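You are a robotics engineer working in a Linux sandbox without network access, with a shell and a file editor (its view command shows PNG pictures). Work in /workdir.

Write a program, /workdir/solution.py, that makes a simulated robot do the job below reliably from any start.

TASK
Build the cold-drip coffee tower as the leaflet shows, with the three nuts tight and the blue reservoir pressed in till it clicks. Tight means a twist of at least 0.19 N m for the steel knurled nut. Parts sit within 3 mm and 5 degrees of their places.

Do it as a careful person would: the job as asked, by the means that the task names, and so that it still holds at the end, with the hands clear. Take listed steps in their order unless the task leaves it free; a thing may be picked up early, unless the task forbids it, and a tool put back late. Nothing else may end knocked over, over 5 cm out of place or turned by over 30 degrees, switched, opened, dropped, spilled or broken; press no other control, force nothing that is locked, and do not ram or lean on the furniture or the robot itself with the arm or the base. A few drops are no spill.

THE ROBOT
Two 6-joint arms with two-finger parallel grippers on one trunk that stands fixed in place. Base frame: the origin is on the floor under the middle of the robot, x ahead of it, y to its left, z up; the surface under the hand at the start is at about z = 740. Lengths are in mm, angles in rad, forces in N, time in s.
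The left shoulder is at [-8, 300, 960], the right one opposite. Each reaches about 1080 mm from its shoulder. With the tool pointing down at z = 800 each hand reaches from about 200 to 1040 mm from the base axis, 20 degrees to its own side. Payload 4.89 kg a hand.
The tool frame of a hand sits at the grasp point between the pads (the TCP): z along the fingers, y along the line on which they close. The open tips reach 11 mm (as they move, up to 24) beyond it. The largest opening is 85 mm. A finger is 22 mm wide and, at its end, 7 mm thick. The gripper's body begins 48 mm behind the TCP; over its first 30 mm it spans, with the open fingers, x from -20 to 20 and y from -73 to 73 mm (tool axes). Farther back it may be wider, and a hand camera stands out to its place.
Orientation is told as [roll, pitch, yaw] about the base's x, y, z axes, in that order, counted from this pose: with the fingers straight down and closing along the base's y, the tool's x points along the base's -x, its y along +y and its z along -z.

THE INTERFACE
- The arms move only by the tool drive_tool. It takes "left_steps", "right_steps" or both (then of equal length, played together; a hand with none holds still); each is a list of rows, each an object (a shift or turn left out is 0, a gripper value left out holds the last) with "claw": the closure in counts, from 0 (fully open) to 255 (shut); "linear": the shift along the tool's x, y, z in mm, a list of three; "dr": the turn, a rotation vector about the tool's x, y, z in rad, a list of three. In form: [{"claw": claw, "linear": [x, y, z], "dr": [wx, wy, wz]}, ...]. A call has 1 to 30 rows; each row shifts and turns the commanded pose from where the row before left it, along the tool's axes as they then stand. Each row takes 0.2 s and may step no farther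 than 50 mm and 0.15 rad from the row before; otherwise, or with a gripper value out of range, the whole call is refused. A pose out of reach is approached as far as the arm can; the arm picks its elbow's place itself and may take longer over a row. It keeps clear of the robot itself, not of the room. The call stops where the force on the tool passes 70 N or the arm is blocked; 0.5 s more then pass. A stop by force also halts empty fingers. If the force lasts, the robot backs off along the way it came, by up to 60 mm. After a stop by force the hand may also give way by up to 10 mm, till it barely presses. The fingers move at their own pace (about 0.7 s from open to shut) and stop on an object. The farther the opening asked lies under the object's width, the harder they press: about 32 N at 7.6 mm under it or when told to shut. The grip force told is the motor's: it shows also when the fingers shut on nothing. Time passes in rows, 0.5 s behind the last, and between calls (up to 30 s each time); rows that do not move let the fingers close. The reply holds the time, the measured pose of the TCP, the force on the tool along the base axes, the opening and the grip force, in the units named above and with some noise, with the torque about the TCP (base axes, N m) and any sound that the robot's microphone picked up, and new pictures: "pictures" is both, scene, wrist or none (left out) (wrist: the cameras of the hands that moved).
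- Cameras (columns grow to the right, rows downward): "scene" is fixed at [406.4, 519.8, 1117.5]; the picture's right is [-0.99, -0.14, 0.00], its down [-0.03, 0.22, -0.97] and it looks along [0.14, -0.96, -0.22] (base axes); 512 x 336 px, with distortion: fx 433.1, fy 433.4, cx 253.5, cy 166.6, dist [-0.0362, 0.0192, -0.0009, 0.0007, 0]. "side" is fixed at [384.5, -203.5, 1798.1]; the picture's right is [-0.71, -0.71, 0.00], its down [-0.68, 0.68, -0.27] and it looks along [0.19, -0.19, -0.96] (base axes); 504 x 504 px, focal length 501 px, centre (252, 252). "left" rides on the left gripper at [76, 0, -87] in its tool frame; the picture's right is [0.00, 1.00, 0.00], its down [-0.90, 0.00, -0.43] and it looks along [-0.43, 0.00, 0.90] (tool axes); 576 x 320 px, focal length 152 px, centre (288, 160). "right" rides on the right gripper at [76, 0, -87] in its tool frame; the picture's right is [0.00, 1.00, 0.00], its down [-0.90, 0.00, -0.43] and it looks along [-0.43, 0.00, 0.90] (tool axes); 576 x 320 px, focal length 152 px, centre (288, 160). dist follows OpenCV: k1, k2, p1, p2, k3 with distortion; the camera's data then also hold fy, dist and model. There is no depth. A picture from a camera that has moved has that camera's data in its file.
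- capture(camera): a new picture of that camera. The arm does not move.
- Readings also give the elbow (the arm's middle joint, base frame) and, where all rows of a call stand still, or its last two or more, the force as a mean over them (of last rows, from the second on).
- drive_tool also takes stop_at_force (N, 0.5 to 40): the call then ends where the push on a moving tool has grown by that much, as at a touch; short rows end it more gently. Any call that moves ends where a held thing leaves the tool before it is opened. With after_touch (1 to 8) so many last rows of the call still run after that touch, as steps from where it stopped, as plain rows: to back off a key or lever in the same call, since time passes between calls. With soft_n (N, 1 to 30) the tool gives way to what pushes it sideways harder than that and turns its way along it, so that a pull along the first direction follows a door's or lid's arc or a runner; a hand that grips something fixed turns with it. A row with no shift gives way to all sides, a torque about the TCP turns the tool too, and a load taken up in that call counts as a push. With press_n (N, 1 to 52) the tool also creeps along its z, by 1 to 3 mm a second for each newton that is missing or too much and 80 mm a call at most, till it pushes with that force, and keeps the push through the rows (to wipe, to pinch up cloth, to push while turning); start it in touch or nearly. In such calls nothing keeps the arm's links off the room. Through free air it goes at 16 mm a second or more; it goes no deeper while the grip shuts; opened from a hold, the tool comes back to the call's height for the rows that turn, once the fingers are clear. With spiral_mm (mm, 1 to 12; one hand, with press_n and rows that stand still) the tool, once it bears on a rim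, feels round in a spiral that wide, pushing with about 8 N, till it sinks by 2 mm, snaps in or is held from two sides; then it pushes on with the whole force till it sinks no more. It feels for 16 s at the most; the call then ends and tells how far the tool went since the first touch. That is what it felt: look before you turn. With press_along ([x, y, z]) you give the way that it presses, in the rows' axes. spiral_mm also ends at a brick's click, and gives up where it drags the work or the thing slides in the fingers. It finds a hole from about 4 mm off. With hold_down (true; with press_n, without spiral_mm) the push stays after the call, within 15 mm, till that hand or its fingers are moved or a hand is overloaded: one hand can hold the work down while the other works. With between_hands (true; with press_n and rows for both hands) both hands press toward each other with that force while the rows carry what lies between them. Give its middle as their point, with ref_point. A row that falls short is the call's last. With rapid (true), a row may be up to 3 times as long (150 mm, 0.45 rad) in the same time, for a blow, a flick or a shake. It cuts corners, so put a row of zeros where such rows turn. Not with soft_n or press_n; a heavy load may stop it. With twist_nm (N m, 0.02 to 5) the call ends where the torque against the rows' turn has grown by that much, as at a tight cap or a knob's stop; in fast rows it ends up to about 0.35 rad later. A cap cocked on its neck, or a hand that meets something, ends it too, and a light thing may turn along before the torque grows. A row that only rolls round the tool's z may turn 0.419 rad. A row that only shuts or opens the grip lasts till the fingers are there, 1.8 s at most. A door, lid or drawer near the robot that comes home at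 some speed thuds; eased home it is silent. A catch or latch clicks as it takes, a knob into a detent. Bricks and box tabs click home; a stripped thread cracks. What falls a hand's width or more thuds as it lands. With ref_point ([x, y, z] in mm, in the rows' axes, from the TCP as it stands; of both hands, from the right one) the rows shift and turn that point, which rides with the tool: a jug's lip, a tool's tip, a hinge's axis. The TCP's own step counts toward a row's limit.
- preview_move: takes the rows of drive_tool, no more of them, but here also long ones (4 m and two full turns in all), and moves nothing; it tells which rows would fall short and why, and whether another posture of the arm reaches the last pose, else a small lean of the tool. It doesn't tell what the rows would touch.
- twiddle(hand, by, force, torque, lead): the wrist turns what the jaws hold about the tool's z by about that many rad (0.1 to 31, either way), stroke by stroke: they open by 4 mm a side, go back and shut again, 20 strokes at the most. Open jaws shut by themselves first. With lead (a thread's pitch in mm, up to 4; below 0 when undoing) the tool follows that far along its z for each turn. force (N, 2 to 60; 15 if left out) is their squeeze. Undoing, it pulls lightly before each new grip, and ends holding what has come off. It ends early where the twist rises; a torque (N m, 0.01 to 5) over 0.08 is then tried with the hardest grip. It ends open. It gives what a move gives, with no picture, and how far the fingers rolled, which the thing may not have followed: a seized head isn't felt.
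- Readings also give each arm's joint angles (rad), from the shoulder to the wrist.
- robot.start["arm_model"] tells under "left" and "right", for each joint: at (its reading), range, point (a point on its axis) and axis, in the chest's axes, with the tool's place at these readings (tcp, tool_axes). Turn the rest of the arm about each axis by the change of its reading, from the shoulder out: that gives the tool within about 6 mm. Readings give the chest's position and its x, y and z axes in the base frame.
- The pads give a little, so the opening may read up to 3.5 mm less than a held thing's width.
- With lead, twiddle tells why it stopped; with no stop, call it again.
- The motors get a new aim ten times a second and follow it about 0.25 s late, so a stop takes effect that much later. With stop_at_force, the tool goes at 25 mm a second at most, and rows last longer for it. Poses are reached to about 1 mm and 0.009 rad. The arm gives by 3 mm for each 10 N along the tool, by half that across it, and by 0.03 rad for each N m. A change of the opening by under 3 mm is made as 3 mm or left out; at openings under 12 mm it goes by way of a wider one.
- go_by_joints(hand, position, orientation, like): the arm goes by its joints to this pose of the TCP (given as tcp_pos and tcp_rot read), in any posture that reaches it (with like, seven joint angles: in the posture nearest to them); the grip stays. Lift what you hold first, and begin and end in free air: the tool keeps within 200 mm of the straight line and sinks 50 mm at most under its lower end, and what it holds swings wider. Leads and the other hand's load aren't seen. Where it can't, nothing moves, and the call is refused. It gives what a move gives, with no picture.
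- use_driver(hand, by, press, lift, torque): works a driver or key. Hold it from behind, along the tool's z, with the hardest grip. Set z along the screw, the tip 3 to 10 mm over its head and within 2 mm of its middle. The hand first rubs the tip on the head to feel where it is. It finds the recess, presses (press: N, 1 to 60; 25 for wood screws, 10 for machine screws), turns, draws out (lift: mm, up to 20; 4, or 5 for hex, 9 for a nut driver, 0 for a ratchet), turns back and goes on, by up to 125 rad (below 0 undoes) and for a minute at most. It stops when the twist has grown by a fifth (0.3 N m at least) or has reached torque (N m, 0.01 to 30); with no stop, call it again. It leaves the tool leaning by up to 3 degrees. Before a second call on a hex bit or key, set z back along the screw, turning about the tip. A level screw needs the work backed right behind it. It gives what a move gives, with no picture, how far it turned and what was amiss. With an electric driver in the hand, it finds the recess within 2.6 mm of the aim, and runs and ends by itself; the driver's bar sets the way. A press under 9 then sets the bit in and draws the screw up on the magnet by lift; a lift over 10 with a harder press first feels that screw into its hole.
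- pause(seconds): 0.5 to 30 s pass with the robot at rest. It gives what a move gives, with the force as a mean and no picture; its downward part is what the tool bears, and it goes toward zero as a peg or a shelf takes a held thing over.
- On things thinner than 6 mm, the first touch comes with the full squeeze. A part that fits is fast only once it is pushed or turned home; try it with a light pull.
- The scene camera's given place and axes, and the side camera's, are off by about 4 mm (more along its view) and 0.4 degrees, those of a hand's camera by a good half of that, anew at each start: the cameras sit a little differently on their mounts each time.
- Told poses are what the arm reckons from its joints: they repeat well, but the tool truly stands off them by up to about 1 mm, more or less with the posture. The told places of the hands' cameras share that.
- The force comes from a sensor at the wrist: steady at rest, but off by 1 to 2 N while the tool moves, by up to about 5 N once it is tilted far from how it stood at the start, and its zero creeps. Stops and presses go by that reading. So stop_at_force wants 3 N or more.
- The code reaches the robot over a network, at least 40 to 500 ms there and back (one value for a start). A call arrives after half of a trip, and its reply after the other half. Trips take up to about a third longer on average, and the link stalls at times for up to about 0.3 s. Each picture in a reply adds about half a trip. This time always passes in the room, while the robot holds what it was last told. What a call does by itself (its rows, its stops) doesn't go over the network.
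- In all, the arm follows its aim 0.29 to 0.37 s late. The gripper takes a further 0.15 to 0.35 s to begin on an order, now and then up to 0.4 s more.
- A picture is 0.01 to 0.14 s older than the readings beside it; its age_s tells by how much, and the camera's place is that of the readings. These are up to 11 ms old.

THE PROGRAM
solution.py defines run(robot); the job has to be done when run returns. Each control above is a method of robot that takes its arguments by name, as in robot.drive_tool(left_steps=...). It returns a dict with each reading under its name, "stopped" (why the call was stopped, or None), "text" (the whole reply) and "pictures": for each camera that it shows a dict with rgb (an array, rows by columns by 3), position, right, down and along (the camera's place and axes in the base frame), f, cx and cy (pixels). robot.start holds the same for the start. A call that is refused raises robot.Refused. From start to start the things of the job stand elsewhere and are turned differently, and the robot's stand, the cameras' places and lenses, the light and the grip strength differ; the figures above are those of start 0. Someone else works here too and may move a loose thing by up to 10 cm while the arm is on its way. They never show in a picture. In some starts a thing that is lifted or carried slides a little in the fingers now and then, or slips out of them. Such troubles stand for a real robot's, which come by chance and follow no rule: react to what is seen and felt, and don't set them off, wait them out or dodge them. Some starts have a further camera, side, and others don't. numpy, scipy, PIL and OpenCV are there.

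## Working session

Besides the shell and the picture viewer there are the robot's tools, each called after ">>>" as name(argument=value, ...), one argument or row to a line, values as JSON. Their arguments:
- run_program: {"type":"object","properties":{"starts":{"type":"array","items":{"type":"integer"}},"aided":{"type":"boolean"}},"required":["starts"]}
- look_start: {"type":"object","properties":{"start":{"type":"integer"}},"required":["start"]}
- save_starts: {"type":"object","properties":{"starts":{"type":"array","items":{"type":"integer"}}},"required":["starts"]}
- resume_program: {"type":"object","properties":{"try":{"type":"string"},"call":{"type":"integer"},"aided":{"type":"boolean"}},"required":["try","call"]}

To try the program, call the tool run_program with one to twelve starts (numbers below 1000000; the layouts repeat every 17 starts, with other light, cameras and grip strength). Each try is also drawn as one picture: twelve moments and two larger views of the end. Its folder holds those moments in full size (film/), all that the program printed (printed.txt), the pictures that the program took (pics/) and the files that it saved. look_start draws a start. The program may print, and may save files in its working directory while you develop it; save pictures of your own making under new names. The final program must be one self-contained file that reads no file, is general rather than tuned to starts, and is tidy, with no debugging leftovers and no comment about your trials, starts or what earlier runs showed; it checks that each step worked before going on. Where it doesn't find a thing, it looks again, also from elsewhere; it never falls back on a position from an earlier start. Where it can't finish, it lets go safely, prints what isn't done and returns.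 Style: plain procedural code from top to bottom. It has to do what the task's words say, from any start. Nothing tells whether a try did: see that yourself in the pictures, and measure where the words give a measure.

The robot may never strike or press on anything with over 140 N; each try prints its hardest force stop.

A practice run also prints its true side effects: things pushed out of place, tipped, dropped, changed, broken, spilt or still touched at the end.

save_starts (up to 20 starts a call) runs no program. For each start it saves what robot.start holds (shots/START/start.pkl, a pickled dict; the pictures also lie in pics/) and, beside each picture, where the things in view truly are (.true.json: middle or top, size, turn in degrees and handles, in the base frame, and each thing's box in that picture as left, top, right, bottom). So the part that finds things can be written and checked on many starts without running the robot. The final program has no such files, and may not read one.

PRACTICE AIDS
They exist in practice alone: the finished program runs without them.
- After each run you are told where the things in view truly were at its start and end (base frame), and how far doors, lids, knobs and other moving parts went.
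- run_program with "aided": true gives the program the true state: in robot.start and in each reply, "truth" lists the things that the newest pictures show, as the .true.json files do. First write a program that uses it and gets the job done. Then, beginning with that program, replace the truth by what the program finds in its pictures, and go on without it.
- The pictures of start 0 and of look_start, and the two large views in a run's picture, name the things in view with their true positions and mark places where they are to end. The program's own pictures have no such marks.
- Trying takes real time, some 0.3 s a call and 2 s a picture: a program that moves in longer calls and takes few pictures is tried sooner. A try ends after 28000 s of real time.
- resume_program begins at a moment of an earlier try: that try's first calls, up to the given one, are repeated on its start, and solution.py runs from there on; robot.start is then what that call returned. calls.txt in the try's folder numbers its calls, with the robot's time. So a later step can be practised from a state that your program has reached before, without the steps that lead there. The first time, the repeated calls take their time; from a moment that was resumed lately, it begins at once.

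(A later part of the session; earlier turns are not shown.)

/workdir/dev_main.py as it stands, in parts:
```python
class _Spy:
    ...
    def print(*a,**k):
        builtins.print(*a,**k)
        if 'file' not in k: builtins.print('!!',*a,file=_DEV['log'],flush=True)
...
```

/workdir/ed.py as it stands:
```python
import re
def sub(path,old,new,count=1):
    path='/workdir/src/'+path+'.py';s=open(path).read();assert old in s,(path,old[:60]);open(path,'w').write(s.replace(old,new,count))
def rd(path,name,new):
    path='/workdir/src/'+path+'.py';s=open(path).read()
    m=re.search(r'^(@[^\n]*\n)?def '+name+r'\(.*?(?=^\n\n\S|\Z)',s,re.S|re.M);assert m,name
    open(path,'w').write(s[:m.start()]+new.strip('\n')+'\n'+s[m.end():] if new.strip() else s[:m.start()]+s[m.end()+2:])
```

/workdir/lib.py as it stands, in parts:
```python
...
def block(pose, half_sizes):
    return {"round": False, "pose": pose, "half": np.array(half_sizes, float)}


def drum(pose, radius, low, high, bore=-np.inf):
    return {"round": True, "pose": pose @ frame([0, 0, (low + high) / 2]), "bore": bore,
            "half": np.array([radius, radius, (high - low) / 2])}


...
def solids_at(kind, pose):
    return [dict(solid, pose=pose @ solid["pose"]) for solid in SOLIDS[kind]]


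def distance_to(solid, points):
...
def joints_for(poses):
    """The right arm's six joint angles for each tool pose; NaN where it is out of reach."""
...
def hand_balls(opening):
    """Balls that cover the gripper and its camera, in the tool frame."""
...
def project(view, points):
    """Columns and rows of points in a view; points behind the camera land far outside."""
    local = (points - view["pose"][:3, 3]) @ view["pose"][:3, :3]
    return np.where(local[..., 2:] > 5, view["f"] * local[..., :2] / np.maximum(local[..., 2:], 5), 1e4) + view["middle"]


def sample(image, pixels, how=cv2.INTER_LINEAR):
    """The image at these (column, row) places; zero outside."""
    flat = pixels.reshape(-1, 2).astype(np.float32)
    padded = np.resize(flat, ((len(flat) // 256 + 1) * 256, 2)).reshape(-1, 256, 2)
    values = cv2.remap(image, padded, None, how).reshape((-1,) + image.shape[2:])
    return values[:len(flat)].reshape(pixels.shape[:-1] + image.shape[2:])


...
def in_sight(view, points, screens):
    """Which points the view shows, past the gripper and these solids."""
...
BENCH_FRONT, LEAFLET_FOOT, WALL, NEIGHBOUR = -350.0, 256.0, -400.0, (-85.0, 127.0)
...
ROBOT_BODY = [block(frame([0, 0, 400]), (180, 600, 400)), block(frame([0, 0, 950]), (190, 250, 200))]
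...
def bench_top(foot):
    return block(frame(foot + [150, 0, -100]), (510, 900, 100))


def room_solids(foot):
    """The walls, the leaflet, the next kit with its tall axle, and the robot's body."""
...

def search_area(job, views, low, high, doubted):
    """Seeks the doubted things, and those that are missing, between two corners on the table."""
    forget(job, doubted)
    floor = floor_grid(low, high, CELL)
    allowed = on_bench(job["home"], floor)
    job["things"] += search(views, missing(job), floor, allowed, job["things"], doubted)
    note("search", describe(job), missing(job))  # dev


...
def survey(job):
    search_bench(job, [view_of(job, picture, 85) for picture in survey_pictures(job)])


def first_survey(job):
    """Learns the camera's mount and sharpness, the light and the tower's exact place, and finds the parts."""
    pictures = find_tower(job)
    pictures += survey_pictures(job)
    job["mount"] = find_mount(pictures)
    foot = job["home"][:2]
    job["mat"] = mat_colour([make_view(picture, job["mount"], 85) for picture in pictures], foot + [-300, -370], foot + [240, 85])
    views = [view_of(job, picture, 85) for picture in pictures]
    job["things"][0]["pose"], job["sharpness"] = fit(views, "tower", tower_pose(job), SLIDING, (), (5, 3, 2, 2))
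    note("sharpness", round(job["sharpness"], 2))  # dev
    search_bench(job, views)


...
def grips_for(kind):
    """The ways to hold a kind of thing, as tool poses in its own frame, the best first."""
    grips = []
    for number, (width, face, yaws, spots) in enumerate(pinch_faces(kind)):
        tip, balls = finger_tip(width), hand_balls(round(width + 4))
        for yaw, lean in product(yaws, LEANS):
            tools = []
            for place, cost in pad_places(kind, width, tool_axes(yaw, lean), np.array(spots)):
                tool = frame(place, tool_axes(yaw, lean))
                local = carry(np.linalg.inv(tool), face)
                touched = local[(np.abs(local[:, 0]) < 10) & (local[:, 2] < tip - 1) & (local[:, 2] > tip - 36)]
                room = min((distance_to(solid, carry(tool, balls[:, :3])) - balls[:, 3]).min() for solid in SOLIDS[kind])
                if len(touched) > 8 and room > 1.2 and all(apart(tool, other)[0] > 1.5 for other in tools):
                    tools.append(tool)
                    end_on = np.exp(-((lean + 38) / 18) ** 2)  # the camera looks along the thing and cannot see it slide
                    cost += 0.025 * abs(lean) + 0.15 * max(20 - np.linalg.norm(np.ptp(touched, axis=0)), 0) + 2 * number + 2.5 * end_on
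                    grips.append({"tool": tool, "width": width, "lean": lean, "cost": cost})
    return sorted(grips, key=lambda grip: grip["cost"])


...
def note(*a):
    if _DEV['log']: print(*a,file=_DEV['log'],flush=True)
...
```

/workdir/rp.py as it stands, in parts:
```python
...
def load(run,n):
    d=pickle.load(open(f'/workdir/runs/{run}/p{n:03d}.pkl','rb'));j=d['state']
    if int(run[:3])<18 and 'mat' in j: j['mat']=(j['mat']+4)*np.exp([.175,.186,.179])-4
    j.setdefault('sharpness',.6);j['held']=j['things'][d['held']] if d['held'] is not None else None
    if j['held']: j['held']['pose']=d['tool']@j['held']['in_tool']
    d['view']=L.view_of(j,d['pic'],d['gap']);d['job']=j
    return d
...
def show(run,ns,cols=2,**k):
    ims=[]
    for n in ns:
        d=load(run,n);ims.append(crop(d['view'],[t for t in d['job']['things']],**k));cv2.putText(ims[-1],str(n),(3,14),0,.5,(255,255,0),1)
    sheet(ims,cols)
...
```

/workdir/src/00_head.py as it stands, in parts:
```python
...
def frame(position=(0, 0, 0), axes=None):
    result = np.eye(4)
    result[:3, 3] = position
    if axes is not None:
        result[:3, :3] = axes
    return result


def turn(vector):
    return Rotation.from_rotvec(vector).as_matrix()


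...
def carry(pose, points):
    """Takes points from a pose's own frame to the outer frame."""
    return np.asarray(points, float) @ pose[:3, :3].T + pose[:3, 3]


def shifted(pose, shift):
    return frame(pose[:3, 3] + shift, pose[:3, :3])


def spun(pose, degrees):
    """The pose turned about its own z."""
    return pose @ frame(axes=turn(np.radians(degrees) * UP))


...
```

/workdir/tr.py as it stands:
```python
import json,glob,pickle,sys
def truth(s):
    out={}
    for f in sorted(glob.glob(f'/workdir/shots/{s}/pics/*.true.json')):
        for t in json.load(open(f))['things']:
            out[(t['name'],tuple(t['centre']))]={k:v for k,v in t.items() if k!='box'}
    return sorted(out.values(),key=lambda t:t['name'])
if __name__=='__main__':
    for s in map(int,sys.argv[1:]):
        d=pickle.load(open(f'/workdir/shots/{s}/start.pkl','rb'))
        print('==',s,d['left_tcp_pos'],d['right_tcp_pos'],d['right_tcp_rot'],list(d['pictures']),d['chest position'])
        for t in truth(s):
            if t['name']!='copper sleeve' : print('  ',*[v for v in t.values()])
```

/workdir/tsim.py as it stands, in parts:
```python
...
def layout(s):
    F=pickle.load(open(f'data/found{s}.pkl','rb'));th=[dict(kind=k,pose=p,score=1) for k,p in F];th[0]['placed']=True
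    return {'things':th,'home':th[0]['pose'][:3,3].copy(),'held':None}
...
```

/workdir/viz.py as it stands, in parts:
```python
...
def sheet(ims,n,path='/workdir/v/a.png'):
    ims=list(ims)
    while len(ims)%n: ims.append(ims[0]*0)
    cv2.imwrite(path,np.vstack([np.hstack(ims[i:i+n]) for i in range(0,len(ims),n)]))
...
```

View /workdir/v/a.png

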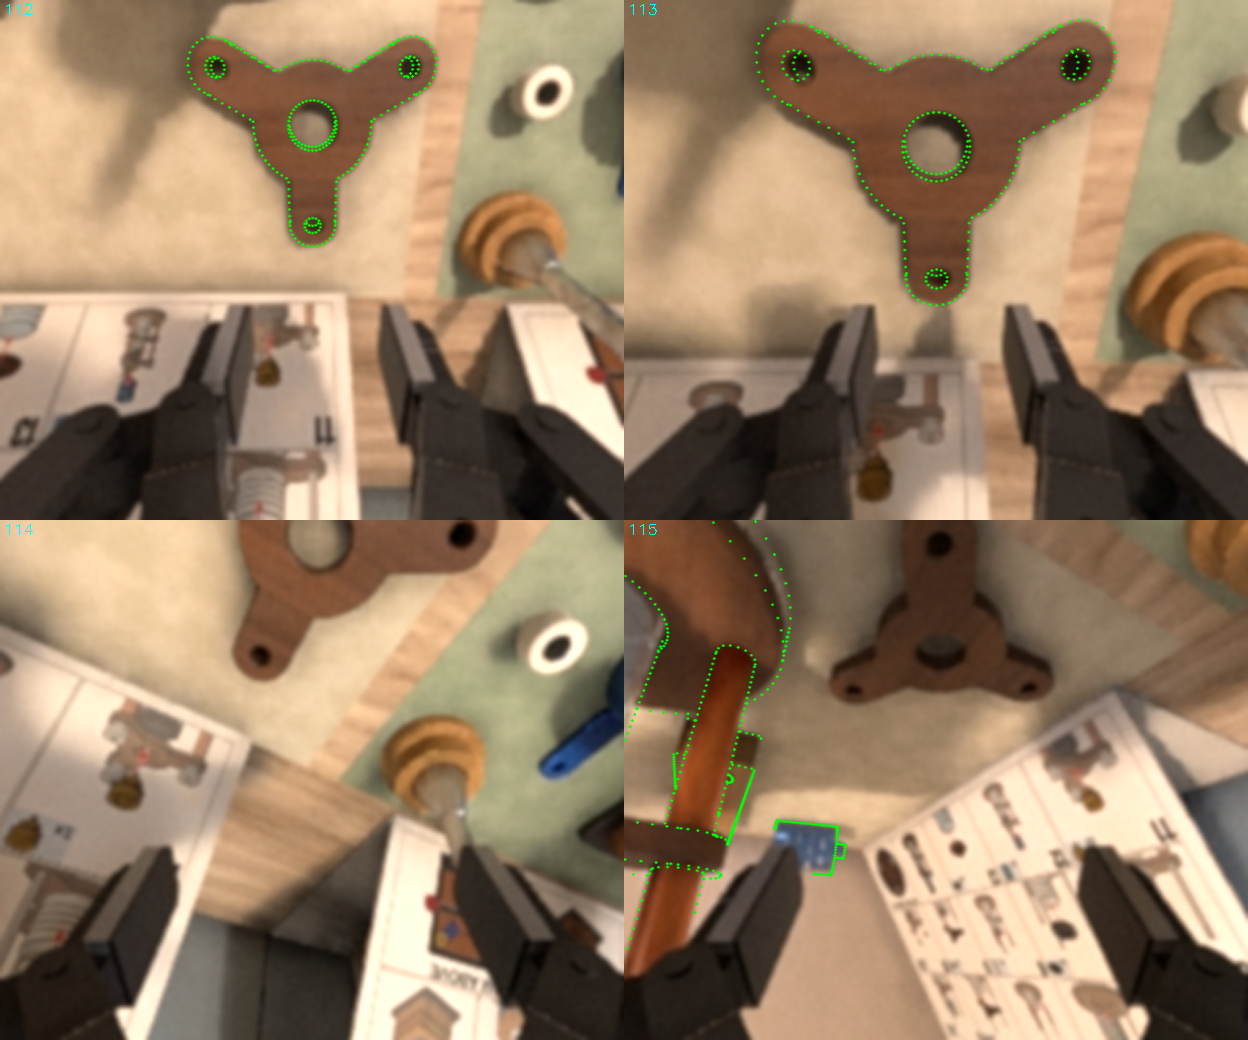

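```bash
cd /workdir && awk '/== step 15/,/== step 16/' runs/019_start36/log.txt | grep -v "pic\b" | cut -c1-170 | head -24; echo; awk '/== step 16/,/== step 17/' runs/019_start7/log.txt | grep -v "pic\b" | cut -c1-170 | head -44;  awk '/== step 16/,/== step 17/' runs/019_start41/log.txt | grep -v "pic\b" | cut -c1-170 | head -10
```

```text
== step 15 call 603
search bar1.24 rac0.95 cov1.22 res1.07t90 dri1.15t90 []
reservoir park 90 10/10 [ 934. -534.  768.] tilt 90 t=1930
  confirm 0.66 0.68 0.80 [-0.5  0.3 -0.1]
  confirm 0.68 0.68 0.83 [-0.4  0.5 -0. ]
  grip gap 55.2 of 56 [ 0.43  0.2  -0.2 ]
  in hand 0.86 [ 0.3 -0.2 -0.6]
  in hand 0.91 [ 0.  -0.1 -0. ]
  feel [-0.2  0.3  5.6] [-0.5 -0.3  0.9] stopped in row
  opened 69.2 [-0.3  -0.21  0.56]
dripper park 130 8/10 [ 884. -570.  757.] tilt 90 t=1981
  confirm 0.55 0.57 0.90 [ 0.   0.  -0.1]
  confirm 0.56 0.63 0.91 [ 0.4 -0.5  0.1] [-0.2 -2.9 -1.2]
  grip gap 33.5 of 34 [ 0.53  1.22 -0.29]
  in hand 0.83 [-0.1 -0.1  0. ]
  in hand 0.87 [ 0.  -0.1 -0.1]
  feel [ 0.3 -0.4  6.3] [ 0.1 -1.9  1.3] stopped in row
  opened 46.8 [-0.28 -2.35  1.07]
!! dripper: no clear way
!! dripper: no clear way
!! dripper: no clear way
!! dripper: no clear way
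!! dripper: no clear way
!! dripper: no clear way

== step 16 call 588
search bar1.25 rac0.99 cov1.25 res1.06t90 []
reservoir final 90 9/10 [ 856. -483.  768.] tilt 90 t=1723
  confirm 0.71 0.74 0.80 [ 0.1 -0.1 -0.2]
  confirm 0.70 0.72 0.84 [-0.  -0.  -0.3]
  feel [0.1 0.2 5.6] [-1.6  0.5  1.2] stopped in row
!! reservoir: the fingers met something at the reservoir
search bar1.25 rac0.99 cov1.25 res1.08t90 []
reservoir final 90 10/10 [ 856. -483.  768.] tilt 90 t=1761
  confirm 0.72 0.74 0.82 [-0.1 -0.2 -0.2]
  confirm 0.69 0.71 0.85 [-0.1 -0.2 -0.3]
  feel [-0.  -0.2  3.5] [-2.   0.1  1.1] stopped in row
!! reservoir: the fingers met something at the reservoir
search bar1.25 rac0.99 cov1.25 res1.09t90 []
reservoir final 90 10/10 [ 856. -483.  768.] tilt 90 t=1799
  confirm 0.70 0.74 0.78 [-0.   0.1 -0.2]
  confirm 0.70 0.73 0.84 [-0.  -0.  -0.3]
  grip gap 55.2 of 56 [-1.65 -0.03  1.92]
  in hand 0.90 [-0.1 -0.8  0.3]
  in hand 0.92 [-0.1 -0.1  0.2]
  tower 0.76 [-0.1 -0.1  0.1] [-0.001  0.     0.002]
  receiver 0.70 [ 0.2 -0.2 -0. ]
  in hand 0.94 [ 0.1 -0.1  0.1]
  tower 0.76 [-0.2 -0.1  0.2] [-0.001  0.001 -0.001]
  receiver 0.63 [ 0.7 -0.2  0.2]
  poke [ 0.5 -0.2 -6. ]
  feel [ 0.1 -0.   7.3] [-6.7 -0.2  2. ] stopped in row
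  down 1.6T
  seat [ 0.2 -0.2  1.6]
  press [ 622.6 -296.2  998.9] None [-4.6  -1.13 26.45] snap
  opened 62.5 [-6.91 -0.39  1.1 ]
  tower 0.87 [0.1 0.6 0.1] [-0.  0.  0.]
  tower 0.87 [0.1 0.6 0.1] [-0.  0.  0.]
  seen 1.08 rest 0.86 [ 1.5 -0.4  0.2] 1.6
  seated 
== step 17 call 655
== step 16 call 546
search bar1.27 rac0.97 cov1.24 res1.02t90 []
reservoir final 90 10/10 [ 856. -482.  768.] tilt 90 t=1624
  confirm 0.72 0.73 0.78 [ 0.2  0.  -0.1]
  confirm 0.70 0.71 0.83 [-0.  -0.1 -0.2]
  feel [ 1.3 -0.4  4.6] [-0.7 -0.6 -0.6] stopped in row
!! reservoir: the fingers met something at the reservoir
search bar1.27 rac0.97 cov1.24 res1.04t90 []
reservoir final 90 10/10 [ 856. -483.  768.] tilt 90 t=1663
  confirm 0.66 0.68 0.81 [ 0.3 -0.  -0.1]
```

```bash
cd /workdir && cat > /tmp/q.py <<'EOF'
from rp import *
import re,glob
txt=open('runs/019_start7/log.txt').read().split('== step 16')[1]
print(re.findall(r'pic (\d+)|(reservoir final)',txt)[:24])
n=int(re.findall(r'reservoir final[^\n]*\n  pic \d+\n[^\n]*\n  pic (\d+)',txt)[0])
d=load('019_start7',n);j=d['job'];print(n,d['tool'].round(2),d['gap'],j['home'])
for t in d['truth']:
    if 'dripper' in t['name'] or 'reserv' in t['name']: print(t)
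th=[t for t in j['things'] if t['kind']=='reservoir'][0];print(th['pose'].round(2))
T=L.shifted(d['tool'],-45*L.UP);b=L.hand_balls(69)
for s in L.solids_at('reservoir',th['pose'])+[L.bench_top(j['home'])]+L.room_solids(j['home']):
    g=L.distance_to(s,L.carry(T,b[:,:3]))-b[:,3]
    if g.min()<15: print(s['half'],g.min().round(1),b[g.argmin()].round(1))
print(np.linalg.inv(T)@th['pose'])
show('019_start7',[n-1,n,n+1,n+2],box=(100,20,476,320),k=1.7)
EOF
python3 /tmp/q.py 2>&1 || PYTHONPATH=. python3 /tmp/q.py; grep -n "stopped" runs/019_start7/calls.txt | head -3
```

```text
[('132', ''), ('133', ''), ('134', ''), ('135', ''), ('', 'reservoir final'), ('136', ''), ('137', ''), ('138', ''), ('139', ''), ('140', ''), ('141', ''), ('', 'reservoir final'), ('142', ''), ('143', ''), ('144', ''), ('145', ''), ('146', ''), ('147', ''), ('', 'reservoir final'), ('148', ''), ('149', ''), ('150', ''), ('151', ''), ('152', '')]
137 [[   0.01    0.96    0.29  852.8 ]
 [   1.     -0.01    0.   -522.6 ]
 [   0.      0.29   -0.96  822.8 ]
 [   0.      0.      0.      1.  ]] 68.8 [ 633.927 -295.251  740.   ]
{'name': 'brass dripper', 'centre': [634.0, -296.0, 951.0], 'size': [34.0, 34.0, 42.0], 'yaw': -57.0, 'tilt': 0, 'foot_top_z': [930.0, 972.0]}
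{'name': 'walnut reservoir cover', 'centre': [596.0, -480.0, 754.0], 'size': [58.0, 58.0, 28.0], 'yaw': -98.0, 'tilt': 0, 'foot_top_z': [740.0, 768.0]}
[[   0.03    1.     -0.01  855.82]
 [  -0.     -0.01   -1.   -482.79]
 [  -1.      0.03   -0.    768.  ]
 [   0.      0.      0.      1.  ]]
[28. 28. 33.] 6.1 [-10.  -35.5  10.3   1. ]
[510. 900. 100.] 10.2 [-10.  -40.9  15.3   1. ]
[ 22. 215. 160.] 8.9 [10.  40.9 15.3  1. ]
[[-0.003 -0.003 -1.    39.8  ]
 [-0.259  0.966 -0.002 -0.272]
 [ 0.966  0.259 -0.003 10.284]
 [ 0.     0.     0.     1.   ]]
```

View /workdir/v/a.png

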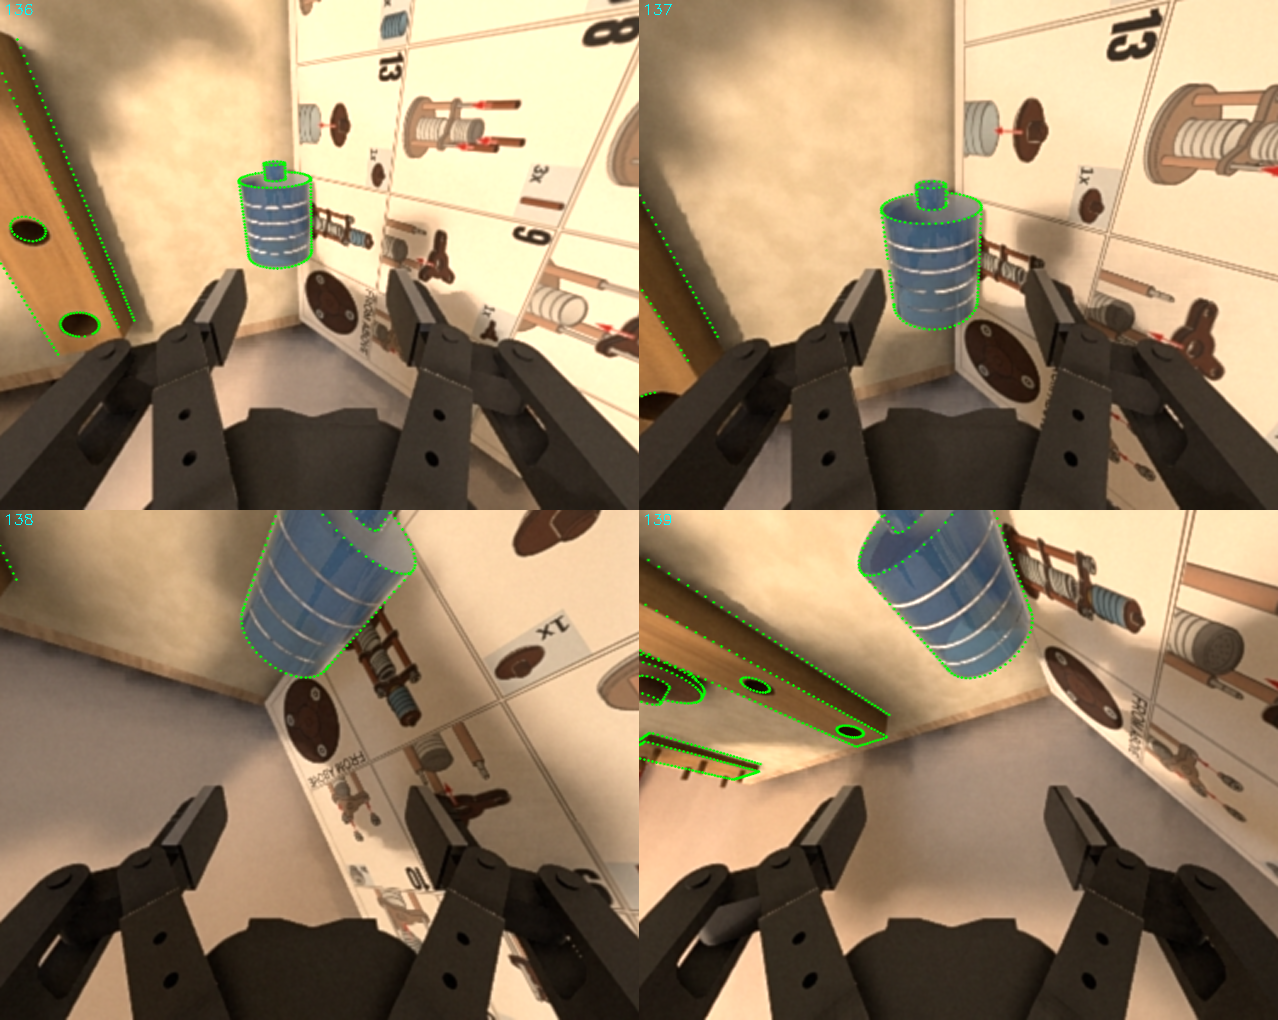

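```bash
cd /workdir && cat > /tmp/q.py <<'EOF'
from rp import *
ims=[]
for n in (136,137,138,139):
    d=load('019_start7',n);j=d['job'];v=d['view'];k=1.1
    im=cv2.resize(v['rgb'][...,::-1].astype(np.uint8),None,fx=k,fy=k)
    F=L.frame(j['home']+[L.LEAFLET_FOOT,-170,0],L.turn([0,.465,0]))
    P=[[0,y,z] for y in np.arange(-215,216,5) for z in (0,310)]+[[0,y,z] for y in (-215,215) for z in np.arange(0,310,5)]
    for q in (L.project(v,L.carry(F,P))+.5)*k-.5:
        if abs(q).max()<3000: cv2.circle(im,(int(q[0]*8),int(q[1]*8)),8,(0,255,0),-1,cv2.LINE_AA,3)
    ims.append(im)
sheet(ims,2)
EOF
PYTHONPATH=. python3 /tmp/q.py
```

```text
  File "/tmp/q.py", line 1, in <module>
    from rp import *
  File "/workdir/rp.py", line 1, in <module>
    from viz import *
  File "/workdir/viz.py", line 1, in <module>
    import numpy as np,cv2,pickle,sys
ModuleNotFoundError: No module named 'cv2'
```

View /workdir/v/a.png

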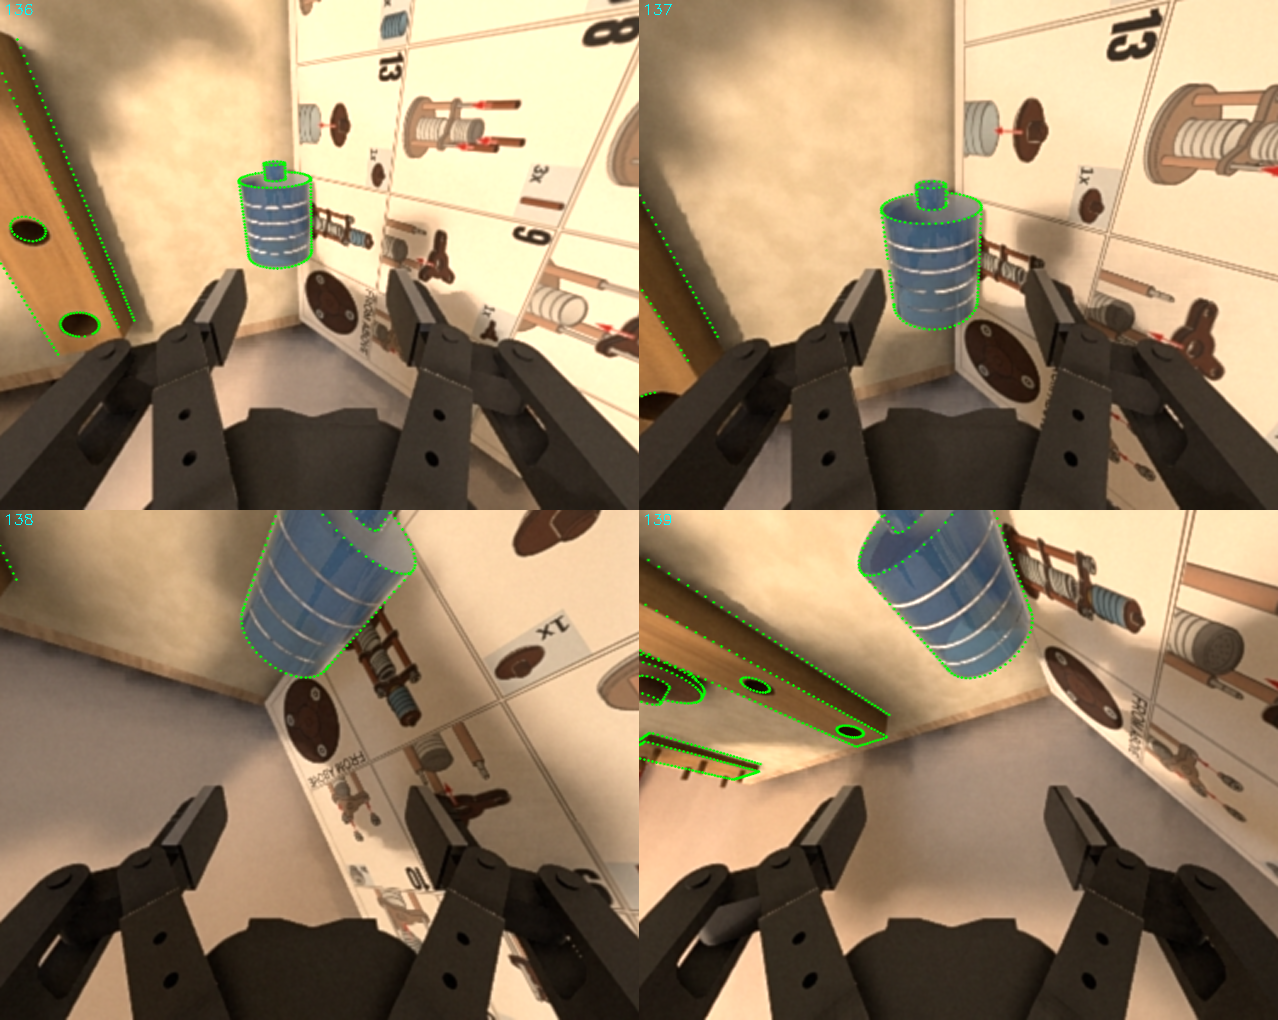

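```bash
cd /workdir && cp /tmp/q.py q.py && python3 q.py
```

```text
(no output)
```

View /workdir/v/a.png

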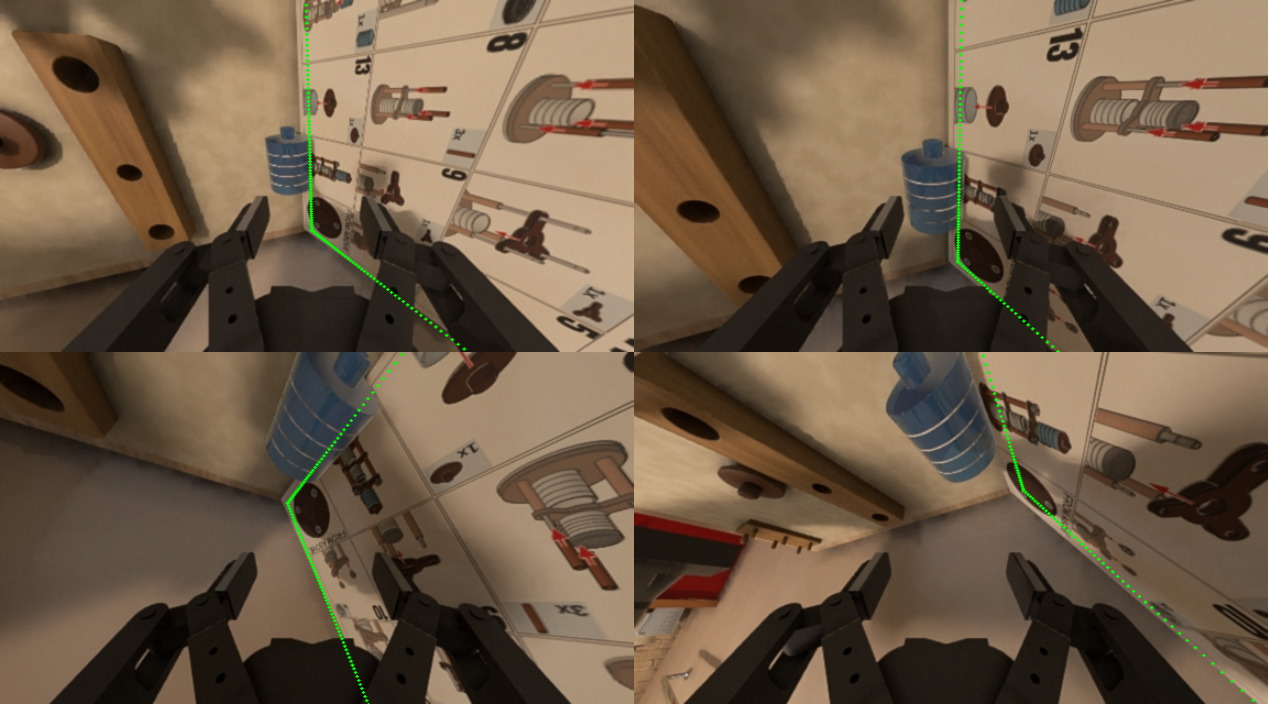

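```bash
cd /workdir && cat > q.py <<'EOF'
from label import *
ims=[]
for s in range(17):
    V,m=survey(s);home=dict(pickle.load(open(f'data/found{s}.pkl','rb')))['tower'][:3,3]
    x,y=np.meshgrid(np.arange(225,290,0.5),np.arange(-410,70,1.0),indexing='xy')
    P=np.stack([x,y,0*x],-1)+home
    i=max(range(len(V)),key=lambda i:L.in_sight(V[i],P[::10,::10].reshape(-1,3),[]).sum()/np.linalg.norm(V[i]['pose'][:3,3]-P.mean((0,1))))
    im=L.sample(V[i]['rgb'],L.project(V[i],P))[...,::-1];im=np.clip(im*150/np.median(im),0,255).astype(np.uint8).copy()
    for t in (240,250,260,270): im[::8,(t-225)*2]=(0,0,255) if t==250 else (0,255,0)
    cv2.putText(im,str(s),(3,14),0,.5,(255,255,0),1);ims.append(im)
ims.append(ims[0]*0);sheet(ims,9)
EOF
python3 q.py
```

```text
(no output)
```

View /workdir/v/a.png

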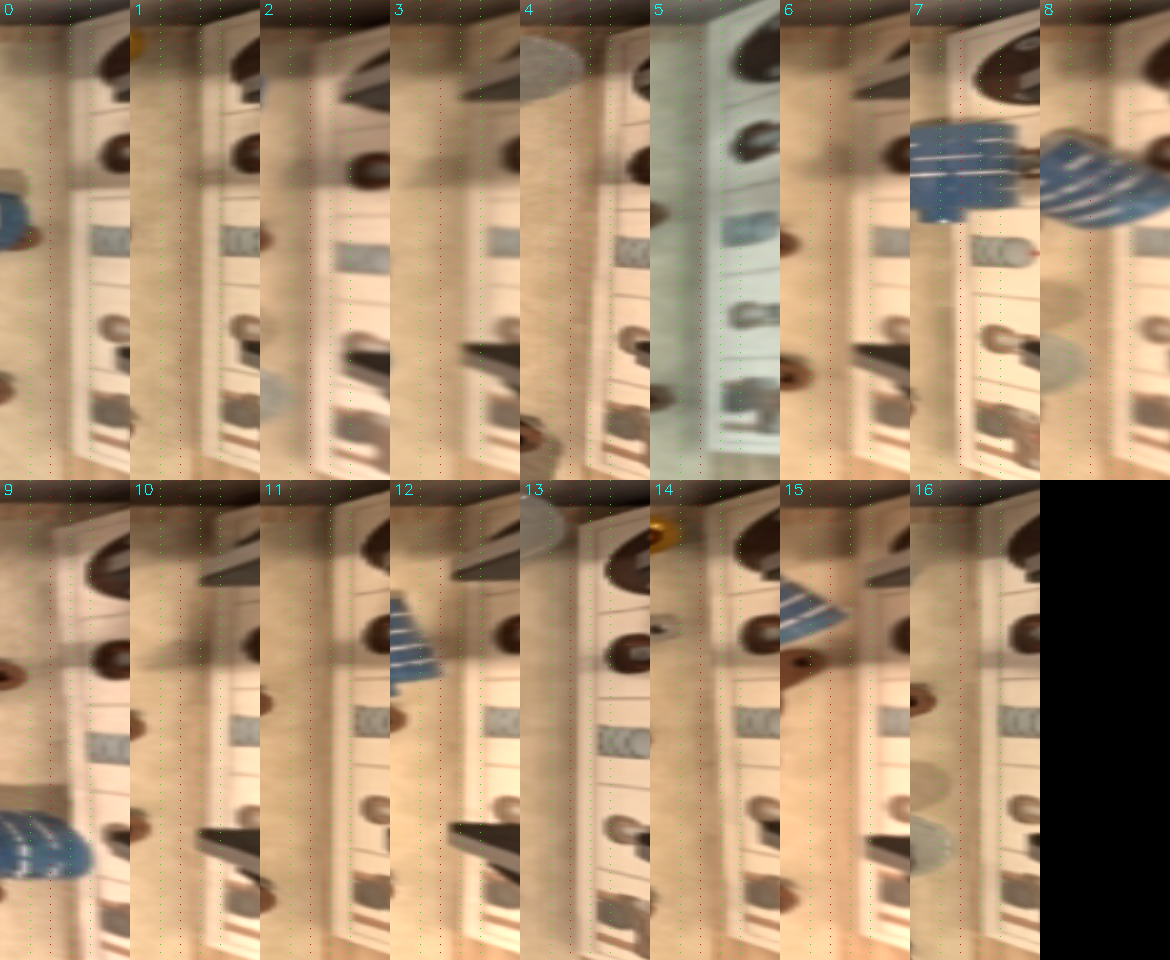

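```bash
cd /workdir && grep -n "room_solids\|LEAFLET_FOOT" src/*.py *.py | grep -v "^lib\|^solution" | cut -c1-150; python3 - <<'EOF'
from ed import *
sub('45_look','''def search_area(''','''def find_leaflet(views, home):
    """The pose of the leaflet's foot: the line on the bench where its bright paper begins."""
    x, y = np.meshgrid(np.arange(-35.0, 36), np.arange(-180, 181, 6))
    lines = []
    for foot in (spun(frame(home + [LEAFLET_FOOT, -170, 0]), yaw) for yaw in np.arange(-4, 4.1, 0.5)):
        points, rise = carry(foot, np.stack([x, y, 0 * x], -1)), 0
        for view in views:
            pixels = project(view, points)
            slope = np.gradient(np.log(sample(view["rgb"], pixels).mean(-1) + 20), axis=1)
            rise = rise + (np.clip(slope, -0.05, 0.05) * sample(view["open"], pixels, cv2.INTER_NEAREST)).sum(0)
        lines.append((rise.max(), foot @ frame([x[0, np.argmax(rise)], 0, 0])))
    return max(lines, key=lambda found: found[0])[1]


def search_area(''')
EOF
./mk; cat > q.py <<'EOF'
from label import *
import time
ims=[]
for s in range(17):
    V,m=survey(s);home=dict(pickle.load(open(f'data/found{s}.pkl','rb')))['tower'][:3,3]
    x,y=np.meshgrid(np.arange(225,290,0.5),np.arange(-420,70,1.0),indexing='xy')
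    P=np.stack([x,y,0*x],-1)+home
    i=max(range(len(V)),key=lambda i:L.in_sight(V[i],P[::10,::10].reshape(-1,3),[]).sum()/np.linalg.norm(V[i]['pose'][:3,3]-P.mean((0,1))))
    im=L.sample(V[i]['rgb'],L.project(V[i],P))[...,::-1];im=np.clip(im*150/np.median(im),0,255).astype(np.uint8).copy()
    t=time.time();F=L.find_leaflet(V,home);print(s,(F[0,3]-home[0]).round(1),np.degrees(np.arctan2(F[1,0],F[0,0])).round(1),round(time.time()-t,2),end=' | ')
    for q in L.carry(F,[[0,yy,0] for yy in range(-215,216,10)])-home: cv2.circle(im,(int((q[0]-225)*2),int(q[1]+420)),1,(0,0,255),-1)
    im[20,::6]=(0,255,0)
    cv2.putText(im,str(s),(3,60),0,.5,(255,255,0),1);ims.append(im)
ims.append(ims[0]*0);sheet(ims,9)
EOF
python3 q.py
```

```text
src/35_find.py:26:BENCH_FRONT, LEAFLET_FOOT, WALL, NEIGHBOUR = -350.0, 256.0, -400.0, (-85.0, 127.0)
src/35_find.py:45:    return (x > BENCH_FRONT) & (x < LEAFLET_FOOT) & (y > WALL) & (y < np.where(x < NEIGHBOUR[0], 220, NEIGHBOUR[1]))
src/40_world.py:41:def room_solids(foot):
src/40_world.py:43:    leaflet = frame(foot + [LEAFLET_FOOT, -170, 0], turn([0, 0.465, 0])) @ frame([22, 0, 155])
src/40_world.py:53:    firm, loose = [bench_top(job["home"])], room_solids(job["home"])
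src/40_world.py:64:    return room_solids(job["home"]) + [bench_top(job["home"] + (SAFE_HEIGHT - 14 - TABLE) * UP)] + solids_for(built(job))
src/45_look.py:72:    search_area(job, views, foot + [BENCH_FRONT, WALL], foot + [LEAFLET_FOOT + 20, 220], loose_things(job))
src/55_choose.py:52:    spots = floor_grid(job["home"][:2] + [BENCH_FRONT + 70, WALL + 120], job["home"][:2] + [LEAFLET_FOOT - 60, 170], 15)
e1.py:2:sub('35_find','''BENCH_FRONT, LEAFLET_FOOT, WALL, NEIGHBOUR = -350.0, 256.0, -400.0, (-85.0, 118.0)''',
e1.py:3:'''BENCH_FRONT, LEAFLET_FOOT, WALL, NEIGHBOUR = -350.0, 256.0, -400.0, (-85.0, 127.0)''')
e1.py:4:rd('40_world','room_solids','''
e1.py:5:def room_solids(foot):
e1.py:7:    leaflet = frame(foot + [LEAFLET_FOOT, -170, 0], turn([0, 0.465, 0])) @ frame([22, 0, 155])
e1.py:17:    firm, loose = [bench_top(job["home"])], room_solids(job["home"])
tmc.py:22:    sol=solids_for(others(job['things'],[x]))+room_solids(job['home']);c0=middle_of(k,x['pose'])
tmc2.py:5:    sol=solids_for(others(job['things'],[x]))+room_solids(job['home']);c0=middle_of(k,x['pose'])
tmc3.py:23:    sol=solids_for(others(job['things'],[x]))+room_solids(job['home']);c0=middle_of(k,x['pose'])
0 260.0 -0.5 0.04 | 1 260.0 0.0 0.04 | 2 252.0 0.5 0.04 | 3 264.0 1.0 0.04 | 4 263.0 1.5 0.04 | 5 255.0 0.0 0.05 | 6 260.0 0.0 0.04 | 7 246.0 -0.5 0.05 | 8 261.0 0.0 0.04 | 9 256.0 -2.0 0.05 | 10 265.0 1.0 0.05 | 11 263.0 0.0 0.05 | 12 262.0 0.5 0.05 | 13 253.0 0.0 0.05 | 14 258.0 -1.5 0.05 | 15 264.0 0.0 0.05 | 16 260.0 0.0 0.05 | 
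```

View /workdir/v/a.png

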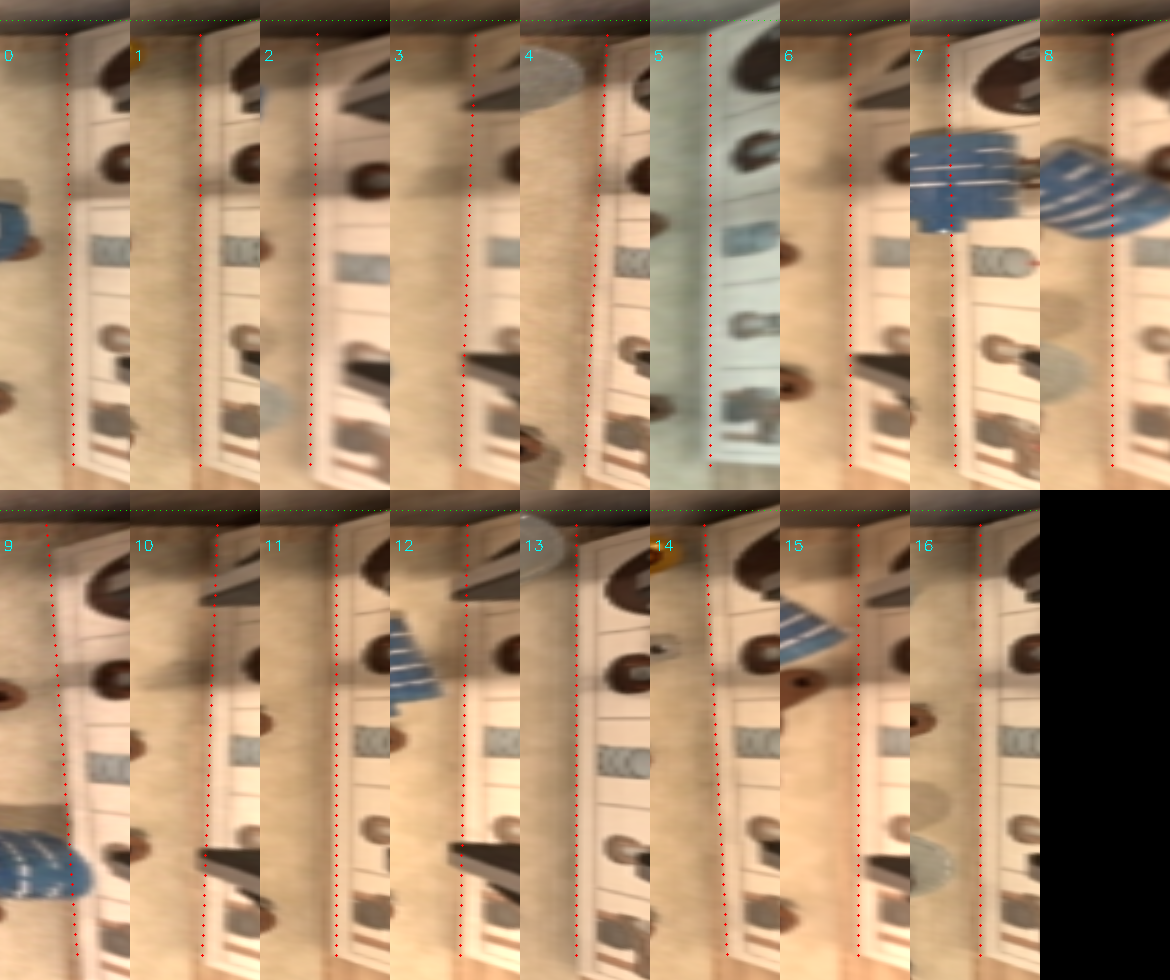

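```bash
cd /workdir && python3 - <<'EOF'
from ed import *
rd('40_world','room_solids','''def room_solids(job):
    """The walls, the leaflet, the next kit with its leaflet and its tall axle, and the robot's body."""
    foot = job["home"]
    leaflets = [job.get("leaflet", frame(foot + [LEAFLET_FOOT - 12, -170, 0])), frame(foot + [LEAFLET_FOOT - 6, 400, 0])]
    return ROBOT_BODY + [block(frame(foot + [0, WALL - 100, 260]), (2000, 100, 1000)),
                         block(frame(foot + [500, 0, 260]), (100, 2000, 1000)), drum(frame(foot + [212, 159, 0]), 16, 0, 155)] \\
        + [block(leaflet @ frame(axes=turn([0, 0.465, 0])) @ frame([22, 0, 155]), (22, 220, 160)) for leaflet in leaflets] \\
        + [block(frame(foot + [NEIGHBOUR[0] + 260, NEIGHBOUR[1] + 300 + back, 0]), (260, 300, height))
           for back, height in ((0, 45), (60, 100), (140, 170))]
''')
sub('40_world','[bench_top(job["home"])], room_solids(job["home"])','[bench_top(job["home"])], room_solids(job)')
sub('40_world','return room_solids(job["home"]) +','return room_solids(job) +')
sub('45_look','''    note("sharpness", round(job["sharpness"], 2))  # dev
''','''    job["leaflet"] = find_leaflet(views, job["home"])
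    note("sharpness", round(job["sharpness"], 2), np.round(job["leaflet"][0, 3] - foot[0]))  # dev
''')
sub('45_look','''"""Learns the camera's mount and sharpness, the light and the tower's exact place, and finds the parts."""''','''"""Learns the camera's mount and sharpness, the light and the exact places of tower and leaflet, and finds the parts."""''')
sub('50_plan','''touched = local[(np.abs(local[:, 0]) < 10) & (local[:, 2] < tip - 1) & (local[:, 2] > tip - 36)]''','''touched = face[(np.abs(local[:, 0]) < 10) & (local[:, 2] < tip - 1) & (local[:, 2] > tip - 36)]''')
sub('50_plan','''if len(touched) > 8 and room''','''if len(touched) and np.ptp(touched[:, 2]) >= 4 and room''')
EOF
sed -i "s/room_solids(job\['home'\])/room_solids(job)/" tmc*.py; ./mk; cat > q.py <<'EOF'
from rp import *
import glob
print(len(L.grips_for('plate')),[ (g['lean'],g['tool'][:3,3].round(0).tolist(),round(g['cost'],1)) for g in L.grips_for('plate')[:8]])
n=len(glob.glob('runs/019_start36/p*.pkl'))-1
d=load('019_start36',n);j=d['job'];print(n,d['tool'].round(2),d['gap'],j['home'],L.joints_for(d['tool']).round(2))
EOF
python3 q.py; tail -22 runs/019_start36/calls.txt; cat tsim.py
```

```text
660 [(0, [44.0, 0.0, 17.0], np.float64(0.1)), (0, [44.0, 0.0, 17.0], np.float64(0.1)), (0, [44.0, 0.0, 19.0], np.float64(0.2)), (0, [44.0, 0.0, 19.0], np.float64(0.2)), (0, [44.0, 0.0, 21.0], np.float64(0.2)), (0, [44.0, 0.0, 21.0], np.float64(0.2)), (0, [50.0, 0.0, 17.0], np.float64(0.3)), (0, [50.0, 0.0, 17.0], np.float64(0.3))]
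152 [[   0.67    0.5    -0.55  426.2 ]
 [   0.38   -0.87   -0.32 -194.9 ]
 [  -0.64    0.01   -0.77  868.7 ]
 [   0.      0.      0.      1.  ]] 84.8 [ 732.068 -244.509  740.   ] [[nan nan nan nan nan nan]]
644 2023.5 s drive_tool
645 2025.6 s drive_tool
646 2028.3 s drive_tool
647 2030.9 s drive_tool
648 2032.8 s drive_tool
649 2033.2 s capture
650 2040.1 s drive_tool
651 2040.6 s capture
652 2045.9 s drive_tool
653 2046.3 s capture
654 2047.9 s drive_tool
655 2049.2 s drive_tool
656 2050.5 s drive_tool
657 2051.8 s drive_tool
658 2053.1 s drive_tool
659 2054.4 s drive_tool
660 2055.7 s drive_tool
661 2057.0 s drive_tool
662 2058.3 s drive_tool
663 2059.6 s drive_tool
664 2060.9 s drive_tool
665 2062.2 s drive_tool
from viz import *
import time
from lib import *
def layout(s):
    F=pickle.load(open(f'data/found{s}.pkl','rb'));th=[dict(kind=k,pose=p,score=1) for k,p in F];th[0]['placed']=True
    return {'things':th,'home':th[0]['pose'][:3,3].copy(),'held':None}
def place(job,step,x):
    forget(job,[x]);x.update(placed=True,pose=shifted(seat_of(job,step),(214-step['height'])*UP*(step['kind']=='nut')));job['things'].append(x)
def solve(job,step,most=5):
    txt=''
    for _ in range(most):
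        try: x,p,final=choose_move(job,step)
        except Trouble as e: return False,txt+' NONE'
        if p is None:
            try: a,b=plan_push(job,x)
            except Trouble: return False,txt+' NONE'
            w=unit(b[:3,3]-a[:3,3]);txt+=f" PUSH{np.degrees(np.arctan2(w[1],w[0])):.0f}/{np.degrees(np.arccos(-a[2,2])):.0f}"
            ends=carry(x['pose'],np.outer([0,STEPS[x['kind']][-1][2]],UP)) if x['kind'] in STEPS else None
            if x['kind']=='sleeve':
                ends=ends[np.argsort(ends@w)];ax=unit(ends[1]-ends[0]);near=ends[0]+45*w;d=near-ends[1];t=d@ax+np.sqrt(max(84**2-(d@d-(d@ax)**2),0))
                x['pose']=frame(near,axes_along(ends[1]+t*ax-near))
            else: x['pose']=shifted(x['pose'],40*w)
            continue
        txt+=f" {x['kind'][:3]}{'' if final else '>P'+('L' if p['put']['pose'][2,2]<.9 else '')} {p['grip']['lean']}:{p['take']['room']:.0f}/{p['put']['room']:.0f}"+('t' if p['take']['opening']-p['grip']['width']<9 else '')
        if final: place(job,step,x);return True,txt
        x['pose']=p['put']['pose']
    return False,txt+' LOOP'
if __name__=='__main__':
  for s in map(int,sys.argv[1:]):
    job=layout(s);out='';t0=time.time()
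    for step in LEAFLET:
        t=time.time();ok,txt=solve(job,step)
        if not ok or '>' in txt or 't' in txt.split(':')[-1] or time.time()-t>15 or int(txt.split(':')[-1].split('/')[0])<7: out+=' |'+txt+f' ({time.time()-t:.0f}s)'*(time.time()-t>15)+('' if ok else ' '+step['kind'].upper())
        if not ok: place(job,step,next(x for x in loose_parts(job) if x['kind']==step['kind']))
    print(s,f'{time.time()-t0:.0f}s',out,flush=True)
```

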